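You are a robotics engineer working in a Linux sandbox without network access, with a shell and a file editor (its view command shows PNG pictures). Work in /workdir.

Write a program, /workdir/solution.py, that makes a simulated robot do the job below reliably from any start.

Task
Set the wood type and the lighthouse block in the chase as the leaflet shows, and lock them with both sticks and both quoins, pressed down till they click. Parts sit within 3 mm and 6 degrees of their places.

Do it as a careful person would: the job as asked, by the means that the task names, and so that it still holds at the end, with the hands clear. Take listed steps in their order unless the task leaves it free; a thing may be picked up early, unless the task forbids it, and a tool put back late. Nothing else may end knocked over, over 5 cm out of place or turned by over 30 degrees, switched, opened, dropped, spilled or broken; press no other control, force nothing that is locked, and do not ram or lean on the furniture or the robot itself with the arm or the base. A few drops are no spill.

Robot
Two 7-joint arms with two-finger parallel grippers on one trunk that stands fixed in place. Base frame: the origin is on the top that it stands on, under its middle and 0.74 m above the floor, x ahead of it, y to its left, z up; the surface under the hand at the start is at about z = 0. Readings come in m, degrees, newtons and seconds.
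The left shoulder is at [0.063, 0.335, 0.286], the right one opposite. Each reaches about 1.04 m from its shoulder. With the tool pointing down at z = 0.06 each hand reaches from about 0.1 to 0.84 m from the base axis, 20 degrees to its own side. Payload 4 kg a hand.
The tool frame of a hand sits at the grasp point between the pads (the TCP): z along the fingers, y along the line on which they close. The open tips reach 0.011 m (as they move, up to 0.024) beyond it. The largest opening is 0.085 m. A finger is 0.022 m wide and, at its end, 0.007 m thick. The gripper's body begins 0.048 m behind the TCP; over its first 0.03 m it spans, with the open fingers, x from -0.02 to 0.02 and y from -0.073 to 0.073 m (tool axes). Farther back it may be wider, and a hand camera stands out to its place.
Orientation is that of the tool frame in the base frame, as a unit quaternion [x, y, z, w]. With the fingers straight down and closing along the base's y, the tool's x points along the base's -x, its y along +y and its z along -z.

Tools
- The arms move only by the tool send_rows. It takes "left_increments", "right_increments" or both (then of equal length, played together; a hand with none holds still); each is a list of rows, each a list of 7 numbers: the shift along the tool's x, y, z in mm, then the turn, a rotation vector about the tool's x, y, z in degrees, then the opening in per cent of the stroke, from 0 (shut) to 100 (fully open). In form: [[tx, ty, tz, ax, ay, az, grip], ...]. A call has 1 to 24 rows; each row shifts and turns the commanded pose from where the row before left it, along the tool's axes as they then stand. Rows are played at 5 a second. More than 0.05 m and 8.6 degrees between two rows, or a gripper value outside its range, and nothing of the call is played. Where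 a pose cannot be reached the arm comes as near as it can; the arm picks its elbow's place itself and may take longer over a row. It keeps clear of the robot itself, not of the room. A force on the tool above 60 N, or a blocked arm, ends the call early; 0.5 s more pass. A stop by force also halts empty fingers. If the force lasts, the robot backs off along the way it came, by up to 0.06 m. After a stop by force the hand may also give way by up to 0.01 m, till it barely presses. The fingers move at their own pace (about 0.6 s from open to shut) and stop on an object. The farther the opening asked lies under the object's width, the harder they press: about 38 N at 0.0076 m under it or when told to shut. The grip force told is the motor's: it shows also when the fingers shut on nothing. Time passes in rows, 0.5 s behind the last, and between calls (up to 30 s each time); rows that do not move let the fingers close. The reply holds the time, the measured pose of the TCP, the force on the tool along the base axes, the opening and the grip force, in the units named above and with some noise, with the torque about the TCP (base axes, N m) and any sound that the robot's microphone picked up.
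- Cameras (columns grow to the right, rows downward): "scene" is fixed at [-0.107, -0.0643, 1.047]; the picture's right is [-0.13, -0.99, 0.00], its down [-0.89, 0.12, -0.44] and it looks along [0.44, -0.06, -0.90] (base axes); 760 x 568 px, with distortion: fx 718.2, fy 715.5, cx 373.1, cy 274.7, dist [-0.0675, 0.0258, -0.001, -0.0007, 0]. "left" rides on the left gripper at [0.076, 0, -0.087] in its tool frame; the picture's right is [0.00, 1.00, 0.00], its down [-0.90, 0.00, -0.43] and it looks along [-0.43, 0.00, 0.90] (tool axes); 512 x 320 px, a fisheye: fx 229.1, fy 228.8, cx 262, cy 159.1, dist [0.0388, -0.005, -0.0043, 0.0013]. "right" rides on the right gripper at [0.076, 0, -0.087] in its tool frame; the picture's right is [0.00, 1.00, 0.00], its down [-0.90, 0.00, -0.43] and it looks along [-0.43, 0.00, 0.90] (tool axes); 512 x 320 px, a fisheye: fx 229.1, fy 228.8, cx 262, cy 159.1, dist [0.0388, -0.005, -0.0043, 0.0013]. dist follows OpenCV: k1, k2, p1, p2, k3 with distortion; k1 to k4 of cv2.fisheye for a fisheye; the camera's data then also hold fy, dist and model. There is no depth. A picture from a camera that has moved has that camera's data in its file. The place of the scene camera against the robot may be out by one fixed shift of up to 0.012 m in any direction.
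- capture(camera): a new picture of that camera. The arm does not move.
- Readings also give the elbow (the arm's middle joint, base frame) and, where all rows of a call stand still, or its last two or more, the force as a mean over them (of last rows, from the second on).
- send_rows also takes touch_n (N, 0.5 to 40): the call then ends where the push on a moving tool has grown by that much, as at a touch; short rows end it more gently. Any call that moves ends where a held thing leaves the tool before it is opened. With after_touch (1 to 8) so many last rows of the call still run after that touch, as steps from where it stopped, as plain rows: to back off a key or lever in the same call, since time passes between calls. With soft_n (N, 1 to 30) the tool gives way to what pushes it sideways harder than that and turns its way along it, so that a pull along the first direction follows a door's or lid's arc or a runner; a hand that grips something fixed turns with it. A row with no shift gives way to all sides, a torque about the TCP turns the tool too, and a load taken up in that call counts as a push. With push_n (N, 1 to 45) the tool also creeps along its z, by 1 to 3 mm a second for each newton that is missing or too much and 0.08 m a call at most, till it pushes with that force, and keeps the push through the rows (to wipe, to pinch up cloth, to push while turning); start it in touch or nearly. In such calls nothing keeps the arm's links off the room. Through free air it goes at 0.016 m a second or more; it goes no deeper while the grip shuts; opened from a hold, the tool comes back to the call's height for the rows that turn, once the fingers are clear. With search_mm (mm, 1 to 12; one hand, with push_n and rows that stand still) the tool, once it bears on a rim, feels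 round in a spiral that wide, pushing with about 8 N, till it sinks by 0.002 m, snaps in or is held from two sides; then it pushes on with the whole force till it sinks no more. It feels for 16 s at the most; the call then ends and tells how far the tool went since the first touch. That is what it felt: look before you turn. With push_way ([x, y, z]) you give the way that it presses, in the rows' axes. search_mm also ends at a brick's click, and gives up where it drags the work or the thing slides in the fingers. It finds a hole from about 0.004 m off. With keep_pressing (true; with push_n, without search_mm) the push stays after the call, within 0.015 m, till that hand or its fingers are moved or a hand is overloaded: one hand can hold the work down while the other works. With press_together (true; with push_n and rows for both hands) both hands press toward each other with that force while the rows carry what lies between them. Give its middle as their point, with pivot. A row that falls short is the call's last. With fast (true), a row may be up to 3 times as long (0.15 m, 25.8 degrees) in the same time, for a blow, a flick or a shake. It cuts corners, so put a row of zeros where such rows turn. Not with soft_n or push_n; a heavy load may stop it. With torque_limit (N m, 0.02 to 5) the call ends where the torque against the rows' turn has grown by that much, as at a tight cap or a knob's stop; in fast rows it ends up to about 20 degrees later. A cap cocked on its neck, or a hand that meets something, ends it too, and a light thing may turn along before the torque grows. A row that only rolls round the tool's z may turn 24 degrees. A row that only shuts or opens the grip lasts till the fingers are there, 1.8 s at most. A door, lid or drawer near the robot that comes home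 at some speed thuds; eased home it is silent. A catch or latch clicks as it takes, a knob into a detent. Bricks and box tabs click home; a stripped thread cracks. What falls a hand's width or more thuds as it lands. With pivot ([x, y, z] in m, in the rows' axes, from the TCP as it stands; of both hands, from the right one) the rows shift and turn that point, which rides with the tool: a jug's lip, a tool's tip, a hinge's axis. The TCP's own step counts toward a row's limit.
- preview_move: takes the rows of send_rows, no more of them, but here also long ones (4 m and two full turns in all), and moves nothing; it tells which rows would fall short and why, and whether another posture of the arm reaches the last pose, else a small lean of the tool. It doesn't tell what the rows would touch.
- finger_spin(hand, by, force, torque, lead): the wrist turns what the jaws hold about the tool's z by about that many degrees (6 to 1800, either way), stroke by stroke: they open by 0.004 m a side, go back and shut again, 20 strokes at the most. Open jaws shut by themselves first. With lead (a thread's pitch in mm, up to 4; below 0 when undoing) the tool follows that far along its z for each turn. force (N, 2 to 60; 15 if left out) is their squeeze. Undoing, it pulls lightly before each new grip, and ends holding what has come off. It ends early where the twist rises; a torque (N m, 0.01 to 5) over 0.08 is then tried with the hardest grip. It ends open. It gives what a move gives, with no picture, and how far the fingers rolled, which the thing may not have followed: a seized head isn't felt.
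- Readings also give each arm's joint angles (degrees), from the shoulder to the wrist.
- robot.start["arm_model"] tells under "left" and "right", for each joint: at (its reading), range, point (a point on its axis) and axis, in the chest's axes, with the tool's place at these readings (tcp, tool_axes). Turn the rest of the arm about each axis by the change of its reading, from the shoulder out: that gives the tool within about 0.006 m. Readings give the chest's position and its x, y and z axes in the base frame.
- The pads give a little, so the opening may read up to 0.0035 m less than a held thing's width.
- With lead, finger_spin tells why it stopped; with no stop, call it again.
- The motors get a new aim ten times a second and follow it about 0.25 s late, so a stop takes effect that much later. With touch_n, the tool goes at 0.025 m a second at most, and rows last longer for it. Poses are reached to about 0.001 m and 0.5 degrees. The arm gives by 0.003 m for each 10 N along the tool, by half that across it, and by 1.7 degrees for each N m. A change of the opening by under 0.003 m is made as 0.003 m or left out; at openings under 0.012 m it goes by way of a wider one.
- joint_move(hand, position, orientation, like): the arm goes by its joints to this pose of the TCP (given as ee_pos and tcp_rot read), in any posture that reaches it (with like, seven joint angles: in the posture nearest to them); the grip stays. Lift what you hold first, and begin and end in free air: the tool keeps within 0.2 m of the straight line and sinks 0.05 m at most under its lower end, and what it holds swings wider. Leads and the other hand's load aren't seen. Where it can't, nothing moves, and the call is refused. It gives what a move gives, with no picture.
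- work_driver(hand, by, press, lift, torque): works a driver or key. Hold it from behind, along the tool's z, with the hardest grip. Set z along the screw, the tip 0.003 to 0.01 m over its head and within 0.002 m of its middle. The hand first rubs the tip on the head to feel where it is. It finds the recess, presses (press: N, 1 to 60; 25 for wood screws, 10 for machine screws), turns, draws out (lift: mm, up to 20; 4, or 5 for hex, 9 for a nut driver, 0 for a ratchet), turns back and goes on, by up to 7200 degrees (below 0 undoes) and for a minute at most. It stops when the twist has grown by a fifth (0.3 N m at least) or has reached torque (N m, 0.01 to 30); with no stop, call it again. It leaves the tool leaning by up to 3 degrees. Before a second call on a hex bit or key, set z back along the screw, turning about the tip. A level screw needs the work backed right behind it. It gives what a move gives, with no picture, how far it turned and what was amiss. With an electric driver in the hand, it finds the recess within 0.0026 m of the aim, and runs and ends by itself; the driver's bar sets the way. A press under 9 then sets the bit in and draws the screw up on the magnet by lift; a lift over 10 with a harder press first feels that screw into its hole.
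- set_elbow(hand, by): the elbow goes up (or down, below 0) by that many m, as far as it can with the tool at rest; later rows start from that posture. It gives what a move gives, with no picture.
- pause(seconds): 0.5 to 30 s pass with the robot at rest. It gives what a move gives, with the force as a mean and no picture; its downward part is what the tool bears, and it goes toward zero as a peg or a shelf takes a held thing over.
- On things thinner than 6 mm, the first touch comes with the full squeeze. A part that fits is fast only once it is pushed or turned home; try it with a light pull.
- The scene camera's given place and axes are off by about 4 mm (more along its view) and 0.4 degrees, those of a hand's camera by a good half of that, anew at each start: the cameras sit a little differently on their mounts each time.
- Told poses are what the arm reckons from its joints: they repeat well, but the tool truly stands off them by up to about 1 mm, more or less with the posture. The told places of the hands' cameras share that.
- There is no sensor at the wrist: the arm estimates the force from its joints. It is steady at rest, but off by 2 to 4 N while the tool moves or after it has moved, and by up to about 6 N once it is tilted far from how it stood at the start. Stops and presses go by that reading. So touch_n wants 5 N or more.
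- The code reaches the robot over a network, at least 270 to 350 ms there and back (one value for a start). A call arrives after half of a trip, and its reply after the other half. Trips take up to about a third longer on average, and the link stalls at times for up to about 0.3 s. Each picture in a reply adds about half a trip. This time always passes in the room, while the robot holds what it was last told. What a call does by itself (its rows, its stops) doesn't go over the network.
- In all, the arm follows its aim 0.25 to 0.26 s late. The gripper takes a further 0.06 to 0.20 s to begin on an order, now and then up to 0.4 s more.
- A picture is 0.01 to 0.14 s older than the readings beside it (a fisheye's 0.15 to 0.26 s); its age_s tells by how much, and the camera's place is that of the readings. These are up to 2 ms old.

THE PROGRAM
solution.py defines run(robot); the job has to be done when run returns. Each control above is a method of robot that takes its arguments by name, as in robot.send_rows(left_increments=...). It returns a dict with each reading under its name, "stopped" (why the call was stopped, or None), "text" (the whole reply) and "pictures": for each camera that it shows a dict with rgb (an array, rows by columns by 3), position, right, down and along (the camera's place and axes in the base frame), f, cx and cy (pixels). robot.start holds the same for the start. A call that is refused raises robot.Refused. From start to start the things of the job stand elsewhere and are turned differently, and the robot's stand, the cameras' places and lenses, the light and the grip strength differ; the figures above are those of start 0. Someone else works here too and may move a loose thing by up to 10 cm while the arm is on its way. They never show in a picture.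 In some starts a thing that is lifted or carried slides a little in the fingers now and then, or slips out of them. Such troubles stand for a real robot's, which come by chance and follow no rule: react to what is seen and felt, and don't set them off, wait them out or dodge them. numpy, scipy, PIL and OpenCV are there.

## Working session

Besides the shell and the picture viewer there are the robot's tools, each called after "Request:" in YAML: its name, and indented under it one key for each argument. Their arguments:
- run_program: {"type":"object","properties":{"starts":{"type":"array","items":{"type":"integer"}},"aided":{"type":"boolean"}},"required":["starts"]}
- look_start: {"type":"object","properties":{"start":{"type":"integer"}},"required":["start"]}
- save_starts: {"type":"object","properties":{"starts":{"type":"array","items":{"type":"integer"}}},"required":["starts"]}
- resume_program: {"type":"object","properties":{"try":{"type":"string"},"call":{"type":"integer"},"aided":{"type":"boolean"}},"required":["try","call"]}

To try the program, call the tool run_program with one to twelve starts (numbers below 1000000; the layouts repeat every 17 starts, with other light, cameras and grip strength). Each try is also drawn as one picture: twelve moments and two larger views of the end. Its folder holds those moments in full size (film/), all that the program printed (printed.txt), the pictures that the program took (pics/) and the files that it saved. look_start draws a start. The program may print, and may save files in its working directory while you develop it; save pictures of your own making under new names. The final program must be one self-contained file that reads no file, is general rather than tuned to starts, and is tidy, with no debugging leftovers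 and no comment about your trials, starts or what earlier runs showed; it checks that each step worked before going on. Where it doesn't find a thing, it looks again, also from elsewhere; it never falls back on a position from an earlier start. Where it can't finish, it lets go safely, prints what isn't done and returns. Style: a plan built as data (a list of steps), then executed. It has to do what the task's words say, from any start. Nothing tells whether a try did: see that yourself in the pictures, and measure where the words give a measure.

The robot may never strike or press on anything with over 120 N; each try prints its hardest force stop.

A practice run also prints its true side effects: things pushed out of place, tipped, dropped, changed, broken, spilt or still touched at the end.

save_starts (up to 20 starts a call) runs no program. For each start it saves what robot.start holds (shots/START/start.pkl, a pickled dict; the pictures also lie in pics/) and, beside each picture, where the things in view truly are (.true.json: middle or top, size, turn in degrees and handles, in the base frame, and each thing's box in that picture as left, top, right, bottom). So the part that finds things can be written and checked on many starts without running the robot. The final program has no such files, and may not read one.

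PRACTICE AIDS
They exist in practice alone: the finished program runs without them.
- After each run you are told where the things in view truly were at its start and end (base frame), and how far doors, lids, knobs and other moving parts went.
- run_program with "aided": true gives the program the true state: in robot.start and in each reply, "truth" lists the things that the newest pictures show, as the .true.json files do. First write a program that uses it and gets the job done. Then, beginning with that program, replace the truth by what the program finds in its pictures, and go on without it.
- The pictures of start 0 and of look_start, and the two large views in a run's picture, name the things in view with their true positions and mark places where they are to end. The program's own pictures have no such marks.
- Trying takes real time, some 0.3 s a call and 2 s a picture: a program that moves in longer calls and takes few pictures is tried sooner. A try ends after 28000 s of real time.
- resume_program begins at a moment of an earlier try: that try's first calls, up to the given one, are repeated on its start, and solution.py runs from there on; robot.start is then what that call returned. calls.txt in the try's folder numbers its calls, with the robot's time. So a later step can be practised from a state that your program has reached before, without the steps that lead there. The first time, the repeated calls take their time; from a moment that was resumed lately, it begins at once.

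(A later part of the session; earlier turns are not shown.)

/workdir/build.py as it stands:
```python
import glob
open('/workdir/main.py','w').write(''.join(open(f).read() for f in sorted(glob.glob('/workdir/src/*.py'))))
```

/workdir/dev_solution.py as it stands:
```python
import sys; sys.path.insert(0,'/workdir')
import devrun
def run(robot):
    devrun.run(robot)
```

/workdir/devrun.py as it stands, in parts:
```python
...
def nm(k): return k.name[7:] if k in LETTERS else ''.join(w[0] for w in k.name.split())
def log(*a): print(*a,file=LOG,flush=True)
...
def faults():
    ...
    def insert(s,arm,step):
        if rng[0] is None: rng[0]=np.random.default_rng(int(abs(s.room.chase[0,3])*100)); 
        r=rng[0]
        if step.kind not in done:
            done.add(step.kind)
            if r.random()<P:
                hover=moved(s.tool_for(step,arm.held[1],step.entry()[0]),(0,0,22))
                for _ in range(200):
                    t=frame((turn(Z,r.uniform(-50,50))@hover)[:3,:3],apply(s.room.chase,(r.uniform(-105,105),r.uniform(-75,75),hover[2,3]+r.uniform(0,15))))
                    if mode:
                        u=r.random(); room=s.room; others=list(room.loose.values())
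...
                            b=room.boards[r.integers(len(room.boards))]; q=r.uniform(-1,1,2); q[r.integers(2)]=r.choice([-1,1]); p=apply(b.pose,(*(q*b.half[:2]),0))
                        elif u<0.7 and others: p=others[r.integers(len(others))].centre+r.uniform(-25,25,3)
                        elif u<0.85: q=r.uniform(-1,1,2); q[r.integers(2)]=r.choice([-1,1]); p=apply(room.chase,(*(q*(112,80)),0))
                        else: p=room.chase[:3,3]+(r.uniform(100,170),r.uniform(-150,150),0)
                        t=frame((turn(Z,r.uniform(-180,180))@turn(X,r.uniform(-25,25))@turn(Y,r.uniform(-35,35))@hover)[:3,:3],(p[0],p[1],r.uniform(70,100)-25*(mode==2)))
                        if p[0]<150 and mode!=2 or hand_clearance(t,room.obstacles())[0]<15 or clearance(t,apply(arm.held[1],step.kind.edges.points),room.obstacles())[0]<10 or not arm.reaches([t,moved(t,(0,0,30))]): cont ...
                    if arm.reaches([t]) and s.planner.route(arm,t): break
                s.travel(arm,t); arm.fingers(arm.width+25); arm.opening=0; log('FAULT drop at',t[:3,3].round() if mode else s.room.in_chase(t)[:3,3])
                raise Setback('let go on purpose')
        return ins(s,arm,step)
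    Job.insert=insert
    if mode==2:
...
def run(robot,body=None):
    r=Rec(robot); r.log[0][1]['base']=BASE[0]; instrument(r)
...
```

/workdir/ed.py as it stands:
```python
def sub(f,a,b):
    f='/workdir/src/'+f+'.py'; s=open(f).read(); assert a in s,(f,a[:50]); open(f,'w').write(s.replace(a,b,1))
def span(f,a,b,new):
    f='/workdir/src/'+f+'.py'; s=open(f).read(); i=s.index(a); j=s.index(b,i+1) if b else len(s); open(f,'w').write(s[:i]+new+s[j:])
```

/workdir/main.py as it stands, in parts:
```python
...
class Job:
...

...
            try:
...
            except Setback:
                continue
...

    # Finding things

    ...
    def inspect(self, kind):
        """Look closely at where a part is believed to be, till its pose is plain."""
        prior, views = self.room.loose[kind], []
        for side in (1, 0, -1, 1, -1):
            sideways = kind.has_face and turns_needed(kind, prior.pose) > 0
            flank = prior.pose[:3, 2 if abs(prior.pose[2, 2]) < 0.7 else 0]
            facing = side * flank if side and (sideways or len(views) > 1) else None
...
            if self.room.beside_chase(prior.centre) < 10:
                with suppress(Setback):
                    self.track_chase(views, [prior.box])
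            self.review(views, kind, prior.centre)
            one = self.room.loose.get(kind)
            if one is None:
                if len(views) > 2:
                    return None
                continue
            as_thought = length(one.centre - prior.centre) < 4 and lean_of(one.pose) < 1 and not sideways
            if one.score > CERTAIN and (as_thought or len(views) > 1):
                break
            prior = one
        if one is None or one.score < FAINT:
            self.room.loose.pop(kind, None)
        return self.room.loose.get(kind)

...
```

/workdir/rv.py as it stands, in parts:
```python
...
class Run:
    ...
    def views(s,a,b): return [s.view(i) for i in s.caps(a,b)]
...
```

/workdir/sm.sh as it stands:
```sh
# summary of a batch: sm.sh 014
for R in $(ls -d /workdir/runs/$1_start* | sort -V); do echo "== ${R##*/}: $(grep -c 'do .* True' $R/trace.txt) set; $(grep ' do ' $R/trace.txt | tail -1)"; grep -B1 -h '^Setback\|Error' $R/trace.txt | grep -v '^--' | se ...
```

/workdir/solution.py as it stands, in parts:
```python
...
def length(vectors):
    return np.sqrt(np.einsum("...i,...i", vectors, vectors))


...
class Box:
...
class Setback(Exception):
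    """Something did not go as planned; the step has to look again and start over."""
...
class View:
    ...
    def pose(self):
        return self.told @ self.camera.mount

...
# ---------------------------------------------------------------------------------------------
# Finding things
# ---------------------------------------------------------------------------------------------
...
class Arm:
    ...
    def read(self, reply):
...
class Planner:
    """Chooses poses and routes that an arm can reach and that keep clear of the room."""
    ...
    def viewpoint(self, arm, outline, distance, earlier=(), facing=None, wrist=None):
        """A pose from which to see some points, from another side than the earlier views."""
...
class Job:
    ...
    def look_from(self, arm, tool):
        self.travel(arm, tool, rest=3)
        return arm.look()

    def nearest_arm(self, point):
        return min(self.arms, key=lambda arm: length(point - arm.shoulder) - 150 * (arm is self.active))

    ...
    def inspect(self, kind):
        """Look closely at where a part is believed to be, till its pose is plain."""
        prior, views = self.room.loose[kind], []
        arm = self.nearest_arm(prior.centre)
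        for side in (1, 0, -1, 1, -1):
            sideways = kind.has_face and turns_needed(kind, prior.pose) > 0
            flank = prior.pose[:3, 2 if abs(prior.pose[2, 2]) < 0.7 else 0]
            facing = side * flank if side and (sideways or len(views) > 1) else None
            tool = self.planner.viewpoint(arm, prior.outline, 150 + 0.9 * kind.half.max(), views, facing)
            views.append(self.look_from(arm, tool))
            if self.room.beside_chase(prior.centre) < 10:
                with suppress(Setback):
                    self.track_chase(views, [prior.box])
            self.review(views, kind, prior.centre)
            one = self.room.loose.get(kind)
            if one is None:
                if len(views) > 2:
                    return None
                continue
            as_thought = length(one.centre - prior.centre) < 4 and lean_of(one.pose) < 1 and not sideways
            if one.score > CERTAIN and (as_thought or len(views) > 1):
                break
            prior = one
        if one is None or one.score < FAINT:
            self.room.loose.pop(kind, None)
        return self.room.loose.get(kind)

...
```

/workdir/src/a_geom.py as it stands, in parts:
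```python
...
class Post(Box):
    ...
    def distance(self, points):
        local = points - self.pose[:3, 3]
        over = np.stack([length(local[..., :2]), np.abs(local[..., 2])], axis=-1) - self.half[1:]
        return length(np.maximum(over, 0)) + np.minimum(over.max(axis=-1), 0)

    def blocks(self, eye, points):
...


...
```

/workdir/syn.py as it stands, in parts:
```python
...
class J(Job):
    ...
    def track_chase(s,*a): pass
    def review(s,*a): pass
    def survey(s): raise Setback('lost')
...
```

View /workdir/v/a.png

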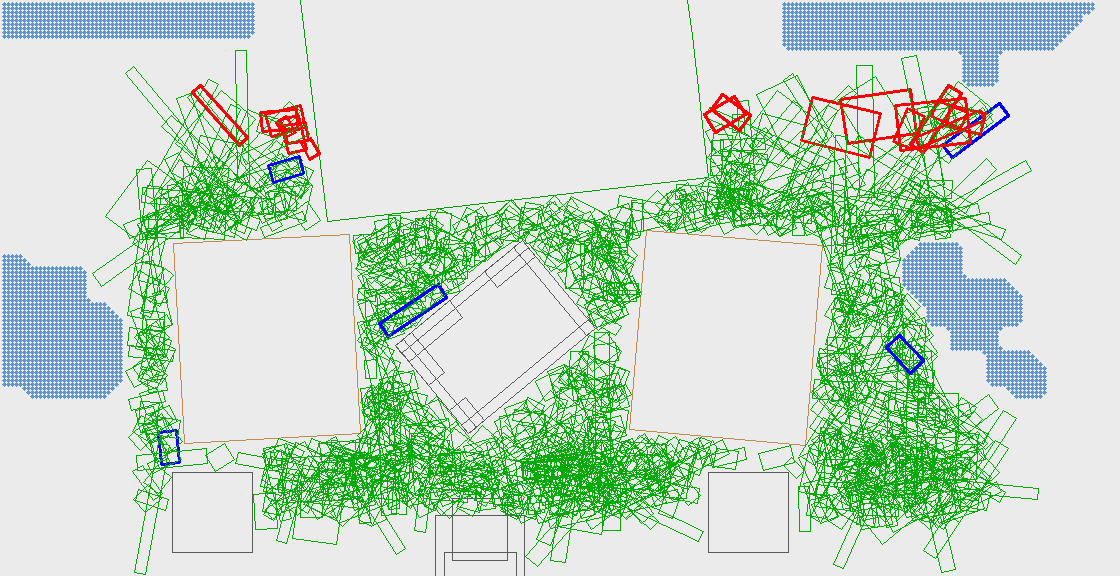

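```bash
cd /workdir && python - <<'E'
from ed import *
span('h_job','    def nearest_arm(','    # Finding things','''    def look_at(self, sighting, earlier, facing):
        """Look closely at a part with the handier hand that can. A part that none can see counts as lost."""
        distance = 150 + 0.9 * sighting.kind.half.max()
        for arm in sorted(self.arms, key=lambda arm: length(sighting.centre - arm.shoulder) - 150 * (arm is self.active)):
            try:
                tool = self.planner.viewpoint(arm, sighting.outline, distance, earlier, facing)
            except Setback:
                continue
            return self.look_from(arm, tool)
        self.room.loose.pop(sighting.kind, None)
        raise Setback(f"no hand can look at the {sighting.kind.name}")

''')
sub('h_job','''        arm = self.nearest_arm(prior.centre)
''','')
sub('h_job','''            tool = self.planner.viewpoint(arm, prior.outline, 150 + 0.9 * kind.half.max(), views, facing)
            views.append(self.look_from(arm, tool))
''','''            views.append(self.look_at(prior, views, facing))
''')
sub('h_job','''        distance = 150 + 0.9 * sighting.kind.half.max()
        for arm in sorted(self.arms, key=lambda arm: length(sighting.centre - arm.shoulder) - 150 * (arm is self.active)):''','''        point, distance = sighting.centre, 150 + 0.9 * sighting.kind.half.max()
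        for arm in sorted(self.arms, key=lambda arm: length(point - arm.shoulder) - 150 * (arm is self.active)):''')
sub('a_geom','''        return length(np.maximum(over, 0)) + np.minimum(over.max(axis=-1), 0)
''','''        return length(np.maximum(over, 0)) + np.minimum(over.max(axis=-1), 0)

    def blocks(self, eye, points):
        return Box(self.pose, self.half * (0.8, 0.8, 1)).blocks(eye, points)
''')
s=open('devrun.py').read()
s=s.replace("""                        if u<0.4 and room.boards:""","""                        if mode==2: p=np.array([r.uniform(95,150),r.choice([r.uniform(-90,90),r.uniform(-90,90),r.uniform(-450,400)]),0])
                        elif u<0.4 and room.boards:""").replace("if p[0]<150 or","if p[0]<150 and mode!=2 or").replace("r.uniform(70,100)))\n","r.uniform(70,100)-25*(mode==2)))\n")
s=s.replace("    Job.insert=insert\n","""    Job.insert=insert
    if mode==2:
        hold=Planner.hold; forced=set(); r2=np.random.default_rng()
        def h(s,step,pose):
            if step.kind not in forced:
                forced.add(step.kind)
                if r2.random()<0.3: log('FORCED nudge',nm(step.kind),pose[:3,3]); return None
            return hold(s,step,pose)
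        Planner.hold=h
""")
open('devrun.py','w').write(s)
E
python build.py; echo "0.3 2" > faults.txt; export OMP_NUM_THREADS=1; sed -i 's/    def review(s,\*a): pass/    def review(s,*a): pass/' syn.py; python syn.py 0 2 0; cp dev_solution.py solution.py; python -c "import ast;ast.parse(open('devrun.py').read())"
```

```text
0 OK [50.  0.] [335. -70.] 38 picks 17 25s []
1 OK [0. 0.] [251. -96.] 118 picks 20 28s []
```

Request:
run_program:
  starts: [85,88,90,93,96,97,99,101]
  aided: true

```text
start 85: the program ran to its end; ended at 1634 s after 604 calls; force stops 0; side effects: none; picture: runs/020_start85/film.png
truly, at the start (base frame, m): iron chase middle [0.345, -0.117, 0.01], turned -105.0 degrees; letter w block middle [0.284, 0.27, 0.021], turned -59.0 degrees; letter o block middle [0.388, 0.138, 0.021], turned -91.0 degrees; letter l block middle [0.443, 0.176, 0.021], turned 26.0 degrees; letter e block middle [0.471, 0.269, 0.012], turned 67.0 degrees; letter d block middle [0.35, 0.288, 0.021], turned 153.0 degrees; letter i block middle [0.206, 0.164, 0.021], turned -169.0 degrees; letter t block middle [0.258, 0.127, 0.021], turned -75.0 degrees; lighthouse block middle [0.4, -0.338, 0.021], turned 90.0 degrees; short stick middle [0.417, -0.507, 0.019], turned 118.0 degrees; long stick middle [0.286, -0.496, 0.019], turned -38.0 degrees; short quoin middle [0.43, -0.416, 0.016], turned -101.0 degrees; long quoin middle [0.297, -0.321, 0.016], turned -104.0 degrees; forme leaflet middle [0.588, -0.147, 0.133], turned -89.0 degrees; furniture board middle [0.34, -0.4, 0.005], turned -90.0 degrees; type board middle [0.322, 0.185, 0.005], turned -85.0 degrees
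truly, at the end (base frame, m): iron chase middle [0.345, -0.117, 0.01], turned -105.0 degrees; letter w block middle [0.397, -0.06, 0.018], turned -105.0 degrees; letter o block middle [0.388, -0.095, 0.018], turned 75.0 degrees; letter l block middle [0.381, -0.12, 0.018], turned -105.0 degrees; letter e block middle [0.357, -0.041, 0.018], turned -105.0 degrees; letter d block middle [0.35, -0.066, 0.018], turned -105.0 degrees; letter i block middle [0.344, -0.087, 0.018], turned -105.0 degrees; letter t block middle [0.339, -0.107, 0.018], turned -105.0 degrees; lighthouse block middle [0.349, -0.152, 0.018], turned -105.0 degrees; short stick middle [0.34, -0.186, 0.016], turned -15.0 degrees; long stick middle [0.309, -0.101, 0.016], turned 75.0 degrees; short quoin middle [0.336, -0.202, 0.017], turned -105.0 degrees; long quoin middle [0.297, -0.091, 0.017], turned 75.0 degrees; blue t-shirt middle [0.331, 0.438, 0.032], its own corners (two of the hem, then the upper outer ends) [[0.335, 0.359, 0.001], [0.327, 0.431, 0.001], [0.429, 0.487, 0.001], [0.254, 0.383, 0.001]], the middle of its top edge [0.353, 0.522, 0.005], 21% lying open; yellow cloth middle [0.327, -0.725, 0.021], its own corners [[0.269, -0.7, 0.001], [0.299, -0.81, 0.001], [0.358, -0.815, 0.001], [0.422, -0.613, 0.002]], 27% lying open; furniture board middle [0.34, -0.4, 0.005], turned -90.0 degrees
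The forme is set and locked.
calls 605 t 2322 cpu 135 MB 260

start 88: the program ran to its end; ended at 1655 s after 615 calls; force stops 0; side effects: none; picture: runs/020_start88/film.png
truly, at the start (base frame, m): iron chase middle [0.291, -0.076, 0.01], turned -173.0 degrees; letter w block middle [0.417, 0.202, 0.021], turned 65.0 degrees; letter o block middle [0.27, 0.394, 0.017], turned 63.0 degrees; letter l block middle [0.342, 0.374, 0.021], turned 79.0 degrees; letter e block middle [0.232, 0.309, 0.021], turned 135.0 degrees; letter d block middle [0.426, 0.392, 0.018], turned -133.0 degrees; letter i block middle [0.248, 0.163, 0.021], turned -69.0 degrees; letter t block middle [0.208, 0.243, 0.021], turned -168.0 degrees; lighthouse block middle [0.4, -0.238, 0.021], turned 90.0 degrees; short stick middle [0.487, -0.394, 0.007], turned -104.0 degrees; long stick middle [0.238, -0.221, 0.019], turned 165.0 degrees; short quoin middle [0.297, -0.418, 0.013], turned -90.0 degrees; long quoin middle [0.316, -0.339, 0.016], turned -67.0 degrees; forme leaflet middle [0.595, 0.004, 0.133], turned -93.0 degrees; furniture board middle [0.34, -0.3, 0.005], turned -90.0 degrees; type board middle [0.312, 0.268, 0.005], turned -89.0 degrees
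truly, at the end (base frame, m): iron chase middle [0.291, -0.076, 0.01], turned -173.0 degrees; letter w block middle [0.363, -0.103, 0.018], turned -173.0 degrees; letter o block middle [0.328, -0.107, 0.018], turned 7.0 degrees; letter l block middle [0.302, -0.11, 0.018], turned -173.0 degrees; letter e block middle [0.366, -0.059, 0.018], turned -173.0 degrees; letter d block middle [0.34, -0.062, 0.018], turned -173.0 degrees; letter i block middle [0.319, -0.064, 0.018], turned -173.0 degrees; letter t block middle [0.299, -0.066, 0.018], turned -174.0 degrees; lighthouse block middle [0.26, -0.093, 0.018], turned -174.0 degrees; short stick middle [0.225, -0.097, 0.016], turned -84.0 degrees; long stick middle [0.293, -0.038, 0.016], turned -174.0 degrees; short quoin middle [0.209, -0.099, 0.017], turned 7.0 degrees; long quoin middle [0.298, -0.022, 0.017], turned -173.0 degrees; blue t-shirt middle [0.331, 0.538, 0.032], its own corners (two of the hem, then the upper outer ends) [[0.335, 0.459, 0.001], [0.327, 0.531, 0.001], [0.429, 0.587, 0.001], [0.254, 0.483, 0.001]], the middle of its top edge [0.353, 0.622, 0.005], 21% lying open; yellow cloth middle [0.327, -0.625, 0.021], its own corners [[0.269, -0.6, 0.001], [0.299, -0.71, 0.001], [0.358, -0.715, 0.001], [0.422, -0.513, 0.002]], 27% lying open; furniture board middle [0.34, -0.3, 0.005], turned -90.0 degrees
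The forme is set and locked.
calls 616 t 2425 cpu 97 MB 273

start 90: the program ran to its end; ended at 1925 s after 697 calls; force stops 0; side effects: none; picture: runs/020_start90/film.png
truly, at the start (base frame, m): iron chase middle [0.245, -0.197, 0.01], turned 12.0 degrees; letter w block middle [0.408, 0.152, 0.02], turned 37.0 degrees; letter o block middle [0.212, 0.249, 0.021], turned 121.0 degrees; letter l block middle [0.316, 0.208, 0.021], turned -95.0 degrees; letter e block middle [0.177, 0.059, 0.021], turned 145.0 degrees; letter d block middle [0.333, 0.159, 0.021], turned 2.0 degrees; letter i block middle [0.124, 0.239, 0.007], turned 153.0 degrees; letter t block middle [0.163, 0.172, 0.021], turned -116.0 degrees; lighthouse block middle [0.35, -0.388, 0.021], turned 90.0 degrees; short stick middle [0.142, -0.429, 0.007], turned -80.0 degrees; long stick middle [0.417, -0.472, 0.018], turned -27.0 degrees; short quoin middle [0.224, -0.506, 0.016], turned -21.0 degrees; long quoin middle [0.242, -0.362, 0.016], turned 128.0 degrees; forme leaflet middle [0.532, -0.165, 0.133], turned -90.0 degrees; yellow cloth middle [0.277, -0.775, 0.021], its own corners [[0.219, -0.75, 0.001], [0.249, -0.86, 0.001], [0.308, -0.865, 0.001], [0.372, -0.663, 0.002]], 27% lying open; furniture board middle [0.29, -0.45, 0.005], turned -90.0 degrees
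truly, at the end (base frame, m): iron chase middle [0.245, -0.197, 0.01], turned 12.0 degrees; letter w block middle [0.171, -0.176, 0.018], turned 12.0 degrees; letter o block middle [0.205, -0.169, 0.018], turned -168.0 degrees; letter l block middle [0.231, -0.164, 0.018], turned 12.0 degrees; letter e block middle [0.172, -0.221, 0.018], turned 12.0 degrees; letter d block middle [0.198, -0.216, 0.018], turned 12.0 degrees; letter i block middle [0.218, -0.211, 0.018], turned 12.0 degrees; letter t block middle [0.238, -0.207, 0.018], turned 12.0 degrees; lighthouse block middle [0.275, -0.177, 0.018], turned 12.0 degrees; short stick middle [0.309, -0.17, 0.016], turned -78.0 degrees; long stick middle [0.247, -0.236, 0.016], turned -168.0 degrees; short quoin middle [0.324, -0.167, 0.017], turned 12.0 degrees; long quoin middle [0.243, -0.251, 0.017], turned 12.0 degrees; furniture board middle [0.29, -0.45, 0.005], turned -90.0 degrees; blue t-shirt middle [0.281, 0.388, 0.032], its own corners (two of the hem, then the upper outer ends) [[0.285, 0.309, 0.001], [0.277, 0.381, 0.001], [0.379, 0.437, 0.001], [0.204, 0.333, 0.001]], the middle of its top edge [0.303, 0.472, 0.005], 21% lying open; yellow cloth middle [0.277, -0.775, 0.021], its own corners [[0.219, -0.75, 0.001], [0.249, -0.86, 0.001], [0.308, -0.865, 0.001], [0.372, -0.663, 0.002]], 27% lying open
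The forme is set and locked.
calls 698 t 2739 cpu 133 MB 270

start 93: the program ran to its end; ended at 3116 s after 825 calls; force stops 0; side effects: none; picture: runs/020_start93/film.png
truly, at the start (base frame, m): iron chase middle [0.249, -0.078, 0.01], turned -39.0 degrees; letter w block middle [0.384, 0.192, 0.021], turned 73.0 degrees; letter o block middle [0.151, 0.317, 0.021], turned -169.0 degrees; letter l block middle [0.306, 0.171, 0.021], turned -84.0 degrees; letter e block middle [0.248, 0.162, 0.021], turned 22.0 degrees; letter d block middle [0.224, 0.234, 0.021], turned -167.0 degrees; letter i block middle [0.257, 0.321, 0.021], turned -130.0 degrees; letter t block middle [0.163, 0.203, 0.021], turned 67.0 degrees; lighthouse block middle [0.342, -0.274, 0.021], turned 43.0 degrees; short stick middle [0.395, -0.414, 0.019], turned -124.0 degrees; long stick middle [0.197, -0.354, 0.019], turned -92.0 degrees; short quoin middle [0.258, -0.448, 0.016], turned -57.0 degrees; long quoin middle [0.243, -0.32, 0.016], turned -69.0 degrees; forme leaflet middle [0.548, -0.169, 0.133], turned -88.0 degrees; furniture board middle [0.287, -0.358, 0.005], turned -92.0 degrees; type board middle [0.27, 0.23, 0.005], turned -90.0 degrees
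truly, at the end (base frame, m): iron chase middle [0.249, -0.078, 0.01], turned -39.0 degrees; letter w block middle [0.218, -0.007, 0.018], turned -39.0 degrees; letter o block middle [0.246, -0.029, 0.018], turned 141.0 degrees; letter l block middle [0.266, -0.046, 0.018], turned -39.0 degrees; letter e block middle [0.184, -0.036, 0.018], turned -39.0 degrees; letter d block middle [0.205, -0.053, 0.018], turned -39.0 degrees; letter i block middle [0.221, -0.066, 0.018], turned 141.0 degrees; letter t block middle [0.237, -0.079, 0.018], turned -39.0 degrees; lighthouse block middle [0.283, -0.088, 0.018], turned -39.0 degrees; short stick middle [0.31, -0.11, 0.016], turned 51.0 degrees; long stick middle [0.22, -0.103, 0.016], turned -40.0 degrees; short quoin middle [0.322, -0.12, 0.017], turned -39.0 degrees; long quoin middle [0.205, -0.11, 0.017], turned -39.0 degrees; blue t-shirt middle [0.281, 0.488, 0.032], its own corners (two of the hem, then the upper outer ends) [[0.285, 0.409, 0.001], [0.277, 0.481, 0.001], [0.379, 0.537, 0.001], [0.204, 0.433, 0.001]], the middle of its top edge [0.303, 0.572, 0.005], 21% lying open; yellow cloth middle [0.277, -0.675, 0.021], its own corners [[0.219, -0.65, 0.001], [0.249, -0.76, 0.001], [0.308, -0.765, 0.001], [0.372, -0.563, 0.002]], 27% lying open; furniture board middle [0.287, -0.358, 0.005], turned -92.0 degrees
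The forme is set and locked.
calls 826 t 5058 cpu 1775 MB 326

start 96: the program ran to its end; ended at 2086 s after 757 calls; force stops 0; side effects: none; picture: runs/020_start96/film.png
truly, at the start (base frame, m): iron chase middle [0.3, -0.15, 0.01], turned -90.0 degrees; letter w block middle [0.238, 0.201, 0.021], turned -124.0 degrees; letter o block middle [0.182, 0.127, 0.017], turned -165.0 degrees; letter l block middle [0.245, 0.061, 0.021], turned 149.0 degrees; letter e block middle [0.339, 0.179, 0.021], turned -11.0 degrees; letter d block middle [0.343, 0.25, 0.021], turned -20.0 degrees; letter i block middle [0.396, 0.178, 0.021], turned 120.0 degrees; letter t block middle [0.394, 0.268, 0.021], turned -174.0 degrees; lighthouse block middle [0.348, -0.393, 0.021], turned -128.0 degrees; short stick middle [0.451, -0.509, 0.019], turned 119.0 degrees; long stick middle [0.214, -0.425, 0.018], turned -139.0 degrees; short quoin middle [0.326, -0.509, 0.016], turned -97.0 degrees; long quoin middle [0.413, -0.264, 0.007], turned -39.0 degrees; forme leaflet middle [0.604, -0.112, 0.133], turned -91.0 degrees; furniture board middle [0.34, -0.4, 0.005], turned -90.0 degrees; yellow cloth middle [0.327, -0.725, 0.021], its own corners [[0.269, -0.7, 0.001], [0.299, -0.81, 0.001], [0.358, -0.815, 0.001], [0.422, -0.613, 0.002]], 27% lying open
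truly, at the end (base frame, m): iron chase middle [0.3, -0.15, 0.01], turned -90.0 degrees; letter w block middle [0.336, -0.082, 0.018], turned -90.0 degrees; letter o block middle [0.335, -0.117, 0.018], turned 90.0 degrees; letter l block middle [0.335, -0.144, 0.018], turned -90.0 degrees; letter e block middle [0.292, -0.074, 0.018], turned -90.0 degrees; letter d block middle [0.291, -0.1, 0.018], turned -90.0 degrees; letter i block middle [0.291, -0.121, 0.018], turned -90.0 degrees; letter t block middle [0.291, -0.142, 0.018], turned -90.0 degrees; lighthouse block middle [0.313, -0.183, 0.018], turned -90.0 degrees; short stick middle [0.313, -0.218, 0.016], turned 180.0 degrees; long stick middle [0.262, -0.144, 0.016], turned 90.0 degrees; short quoin middle [0.313, -0.234, 0.017], turned 90.0 degrees; long quoin middle [0.247, -0.137, 0.017], turned -90.0 degrees; blue t-shirt middle [0.331, 0.438, 0.032], its own corners (two of the hem, then the upper outer ends) [[0.335, 0.359, 0.001], [0.327, 0.431, 0.001], [0.429, 0.487, 0.001], [0.254, 0.383, 0.001]], the middle of its top edge [0.353, 0.522, 0.005], 21% lying open; yellow cloth middle [0.327, -0.725, 0.021], its own corners [[0.269, -0.7, 0.001], [0.299, -0.81, 0.001], [0.358, -0.815, 0.001], [0.422, -0.613, 0.002]], 27% lying open; furniture board middle [0.34, -0.4, 0.005], turned -90.0 degrees
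The forme is set and locked.
calls 758 t 3035 cpu 225 MB 294

start 97: the program ran to its end; ended at 1546 s after 567 calls; force stops 0; side effects: none; picture: runs/020_start97/film.png
truly, at the start (base frame, m): iron chase middle [0.265, -0.11, 0.01], turned -5.0 degrees; letter w block middle [0.279, 0.267, 0.021], turned 178.0 degrees; letter o block middle [0.247, 0.19, 0.021], turned -178.0 degrees; letter l block middle [0.217, 0.134, 0.021], turned -104.0 degrees; letter e block middle [0.172, 0.302, 0.021], turned 120.0 degrees; letter d block middle [0.383, 0.334, 0.021], turned 175.0 degrees; letter i block middle [0.389, 0.171, 0.021], turned -16.0 degrees; letter t block middle [0.131, 0.193, 0.016], turned 8.0 degrees; lighthouse block middle [0.358, -0.271, 0.021], turned -179.0 degrees; short stick middle [0.424, -0.478, 0.007], turned -128.0 degrees; long stick middle [0.206, -0.29, 0.019], turned 91.0 degrees; short quoin middle [0.371, -0.369, 0.016], turned 98.0 degrees; long quoin middle [0.256, -0.272, 0.016], turned 134.0 degrees; forme leaflet middle [0.562, -0.036, 0.133], turned -80.0 degrees; furniture board middle [0.29, -0.35, 0.005], turned -90.0 degrees; yellow cloth middle [0.277, -0.675, 0.021], its own corners [[0.219, -0.65, 0.001], [0.249, -0.76, 0.001], [0.308, -0.765, 0.001], [0.372, -0.563, 0.002]], 27% lying open
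truly, at the end (base frame, m): iron chase middle [0.265, -0.11, 0.01], turned -5.0 degrees; letter w block middle [0.2, -0.068, 0.018], turned -5.0 degrees; letter o block middle [0.236, -0.071, 0.018], turned -6.0 degrees; letter l block middle [0.262, -0.074, 0.018], turned -6.0 degrees; letter e block middle [0.188, -0.111, 0.018], turned -5.0 degrees; letter d block middle [0.214, -0.113, 0.018], turned -5.0 degrees; letter i block middle [0.235, -0.115, 0.018], turned -6.0 degrees; letter t block middle [0.256, -0.117, 0.018], turned -6.0 degrees; lighthouse block middle [0.299, -0.1, 0.018], turned -6.0 degrees; short stick middle [0.334, -0.103, 0.016], turned -96.0 degrees; long stick middle [0.256, -0.147, 0.016], turned -6.0 degrees; short quoin middle [0.35, -0.104, 0.017], turned 175.0 degrees; long quoin middle [0.247, -0.161, 0.017], turned -6.0 degrees; blue t-shirt middle [0.281, 0.488, 0.032], its own corners (two of the hem, then the upper outer ends) [[0.285, 0.409, 0.001], [0.277, 0.481, 0.001], [0.379, 0.537, 0.001], [0.204, 0.433, 0.001]], the middle of its top edge [0.303, 0.572, 0.005], 21% lying open; yellow cloth middle [0.277, -0.675, 0.021], its own corners [[0.219, -0.65, 0.001], [0.249, -0.76, 0.001], [0.308, -0.765, 0.001], [0.372, -0.563, 0.002]], 27% lying open; furniture board middle [0.29, -0.35, 0.005], turned -90.0 degrees
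The forme is set and locked.
calls 568 t 2235 cpu 78 MB 255

start 99: the program ran to its end; ended at 1636 s after 590 calls; force stops 0; side effects: none; picture: runs/020_start99/film.png
truly, at the start (base frame, m): iron chase middle [0.234, -0.072, 0.01], turned 65.0 degrees; letter w block middle [0.406, 0.253, 0.018], turned 54.0 degrees; letter o block middle [0.168, 0.259, 0.021], turned 86.0 degrees; letter l block middle [0.33, 0.258, 0.021], turned 38.0 degrees; letter e block middle [0.377, 0.32, 0.021], turned 135.0 degrees; letter d block middle [0.181, 0.13, 0.021], turned 24.0 degrees; letter i block middle [0.351, 0.161, 0.021], turned -90.0 degrees; letter t block middle [0.252, 0.244, 0.021], turned 13.0 degrees; lighthouse block middle [0.329, -0.266, 0.021], turned 127.0 degrees; short stick middle [0.359, -0.415, 0.019], turned -36.0 degrees; long stick middle [0.2, -0.35, 0.019], turned -90.0 degrees; short quoin middle [0.247, -0.435, 0.016], turned -127.0 degrees; long quoin middle [0.262, -0.375, 0.016], turned -173.0 degrees; forme leaflet middle [0.56, -0.062, 0.133], turned -97.0 degrees; furniture board middle [0.29, -0.35, 0.005], turned -90.0 degrees; type board middle [0.268, 0.233, 0.005], turned -90.0 degrees
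truly, at the end (base frame, m): iron chase middle [0.234, -0.072, 0.01], turned 65.0 degrees; letter w block middle [0.173, -0.119, 0.018], turned 65.0 degrees; letter o block middle [0.188, -0.087, 0.018], turned 65.0 degrees; letter l block middle [0.199, -0.063, 0.018], turned 65.0 degrees; letter e block middle [0.21, -0.145, 0.018], turned 65.0 degrees; letter d block middle [0.221, -0.121, 0.018], turned 65.0 degrees; letter i block middle [0.23, -0.102, 0.018], turned -115.0 degrees; letter t block middle [0.239, -0.084, 0.018], turned 65.0 degrees; lighthouse block middle [0.236, -0.037, 0.018], turned 65.0 degrees; short stick middle [0.251, -0.005, 0.016], turned -25.0 degrees; long stick middle [0.266, -0.094, 0.016], turned -115.0 degrees; short quoin middle [0.258, 0.01, 0.017], turned 65.0 degrees; long quoin middle [0.277, -0.106, 0.017], turned 65.0 degrees; blue t-shirt middle [0.281, 0.488, 0.032], its own corners (two of the hem, then the upper outer ends) [[0.285, 0.409, 0.001], [0.277, 0.481, 0.001], [0.379, 0.537, 0.001], [0.204, 0.433, 0.001]], the middle of its top edge [0.303, 0.572, 0.005], 21% lying open; yellow cloth middle [0.277, -0.675, 0.021], its own corners [[0.219, -0.65, 0.001], [0.249, -0.76, 0.001], [0.308, -0.765, 0.001], [0.372, -0.562, 0.002]], 27% lying open; furniture board middle [0.29, -0.35, 0.005], turned -90.0 degrees
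The forme is set and locked.
calls 591 t 2286 cpu 84 MB 259

start 101: the program ran to its end; ended at 1415 s after 510 calls; force stops 0; side effects: none; picture: runs/020_start101/film.png
truly, at the start (base frame, m): iron chase middle [0.236, -0.074, 0.01], turned -8.0 degrees; letter w block middle [0.387, 0.249, 0.021], turned 165.0 degrees; letter o block middle [0.207, 0.233, 0.021], turned -165.0 degrees; letter l block middle [0.342, 0.17, 0.021], turned -54.0 degrees; letter e block middle [0.155, 0.352, 0.016], turned -56.0 degrees; letter d block middle [0.265, 0.324, 0.021], turned 173.0 degrees; letter i block middle [0.228, 0.116, 0.021], turned 5.0 degrees; letter t block middle [0.153, 0.16, 0.021], turned 44.0 degrees; lighthouse block middle [0.303, -0.378, 0.021], turned -83.0 degrees; short stick middle [0.406, -0.378, 0.019], turned 136.0 degrees; long stick middle [0.202, -0.244, 0.018], turned -156.0 degrees; short quoin middle [0.271, -0.451, 0.016], turned 88.0 degrees; long quoin middle [0.354, -0.192, 0.007], turned 172.0 degrees; furniture board middle [0.286, -0.355, 0.005], turned -89.0 degrees; forme leaflet middle [0.555, -0.101, 0.133], turned -81.0 degrees; yellow cloth middle [0.277, -0.675, 0.021], its own corners [[0.219, -0.65, 0.001], [0.249, -0.76, 0.001], [0.308, -0.765, 0.001], [0.372, -0.563, 0.002]], 27% lying open
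truly, at the end (base frame, m): iron chase middle [0.236, -0.074, 0.01], turned -8.0 degrees; letter w block middle [0.173, -0.029, 0.018], turned -8.0 degrees; letter o block middle [0.208, -0.034, 0.018], turned 172.0 degrees; letter l block middle [0.234, -0.038, 0.018], turned -8.0 degrees; letter e block middle [0.159, -0.072, 0.018], turned -8.0 degrees; letter d block middle [0.185, -0.075, 0.018], turned -8.0 degrees; letter i block middle [0.206, -0.078, 0.018], turned -8.0 degrees; letter t block middle [0.227, -0.081, 0.018], turned -8.0 degrees; lighthouse block middle [0.271, -0.065, 0.018], turned -8.0 degrees; short stick middle [0.305, -0.07, 0.016], turned 82.0 degrees; long stick middle [0.225, -0.111, 0.016], turned 172.0 degrees; short quoin middle [0.321, -0.072, 0.017], turned 172.0 degrees; long quoin middle [0.216, -0.124, 0.017], turned -8.0 degrees; blue t-shirt middle [0.281, 0.488, 0.032], its own corners (two of the hem, then the upper outer ends) [[0.285, 0.409, 0.001], [0.277, 0.481, 0.001], [0.379, 0.537, 0.001], [0.204, 0.433, 0.001]], the middle of its top edge [0.303, 0.572, 0.005], 21% lying open; yellow cloth middle [0.277, -0.675, 0.021], its own corners [[0.219, -0.65, 0.001], [0.249, -0.76, 0.001], [0.308, -0.765, 0.001], [0.372, -0.563, 0.002]], 27% lying open; furniture board middle [0.286, -0.355, 0.005], turned -89.0 degrees
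The forme is set and locked.
calls 511 t 1950 cpu 70 MB 257
```

```bash
cd /workdir; ls; wc -l src/*.py main.py; bash sm.sh 020 2>&1 | head -150
```

```text
__pycache__
bak016
bak017
build.py
cam.py
chk.py
cs.py
cs2.py
cs3.py
dev_solution.py
devlib.py
devrun.py
ds.py
dv.py
dz1.pkl
dz2.pkl
e017.txt
e1.py
ed.py
faults.txt
hand.py
kin.py
last.sh
lg.py
main.py
mont.py
par.sh
pic.py
pics
rec.py
rp
runs
rv.py
s1.py
s2.py
s3.py
s4.py
shots
slip.py
sm.sh
solution.py
src
st.py
start0
syn.py
syn_a.log
syn_b.log
synv.py
t1.py
t10.py
t11.py
t12.py
t13.py
t2.py
t3.py
t4.py
t5.py
t6.py
t7.py
t8.py
t9.py
t_chase.py
tr.py
truth.py
v
   153 src/a_geom.py
   210 src/b_parts.py
   239 src/c_view.py
   270 src/c_w_find.py
   184 src/d_arm.py
   134 src/e_room.py
   324 src/f_plan.py
    70 src/g_steps.py
   557 src/h_job.py
  2141 main.py
  4282 total
== 020_start85: 12 set; 564-603 do sq True t=2315
  62-64 insert	let go on purpose.
  70-78 pick	the left arm : the held thing left the tool; 
  139-142 insert	let go on purpose.
  194-195 put_down	the left arm : the held thing left the tool; 
  241-243 insert	let go on purpose.
      (+3)
== 020_start88: 12 set; 559-613 do sq True t=2412
  62-65 insert	let go on purpose.
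      (+3)
  449-450 put_down	the right arm : the held thing left the tool; 
== 020_start90: 12 set; 591-695 do sq True t=2727
  72-73 put_down	the left arm : the held thing left the tool; 
  312-316 insert	let go on purpose.
  372-373 insert	the right arm : the held thing left the tool; 
  459-462 set_free	something is in the way of the right hand.
  533-534 put_down	the right arm : the held thing left the tool; 
  646-649 insert	let go on purpose.
== 020_start93: 12 set; 768-823 do sq True t=5050
  215-217 insert	let go on purpose.
  315-317 pick	the long stick does not seem to lie as it did.
  342-344 insert	let go on purpose.
  406-409 insert	the long stick or the chase has shifted.
  458-461 insert	let go on purpose.
  513-514 pick	the right arm was stopped: the arm fell short.
  565-565 set_free	no hand can get at the short stick.
      (+6)
== 020_start96: 12 set; 713-755 do sq True t=3025
  135-137 insert	let go on purpose.
      (+3)
  309-317 pick	the right arm : the held thing left the tool; 
  328-329 put_down	the right arm : the held thing left the tool; 
  356-357 insert	the left arm : the held thing left the tool; 
  392-394 insert	let go on purpose.
  420-422 put_down	the left arm : the held thing left the tool; 
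  435-437 pick	the letter T does not seem to lie as it did.
  546-549 insert	the long stick or the chase has shifted.
  653-655 insert	let go on purpose.
== 020_start97: 12 set; 518-565 do sq True t=2226
  234-236 insert	let go on purpose.
      (+1)
  356-360 set_free	something is in the way of the left hand.
  418-419 put_down	the right arm was stopped: the arm fell short.
      (+3)
  484-493 pick	the fingers did not close on the long quoin.
== 020_start99: 12 set; 513-588 do sq True t=2276
  143-146 insert	let go on purpose.
      (+1)
  358-360 pick	the short stick does not seem to lie as it did.
  445-447 insert	let go on purpose.
      (+1)
== 020_start101: 12 set; 449-508 do sq True t=1942
  205-207 insert	let go on purpose.
  405-406 insert	the left arm : the held thing left the tool; 
```

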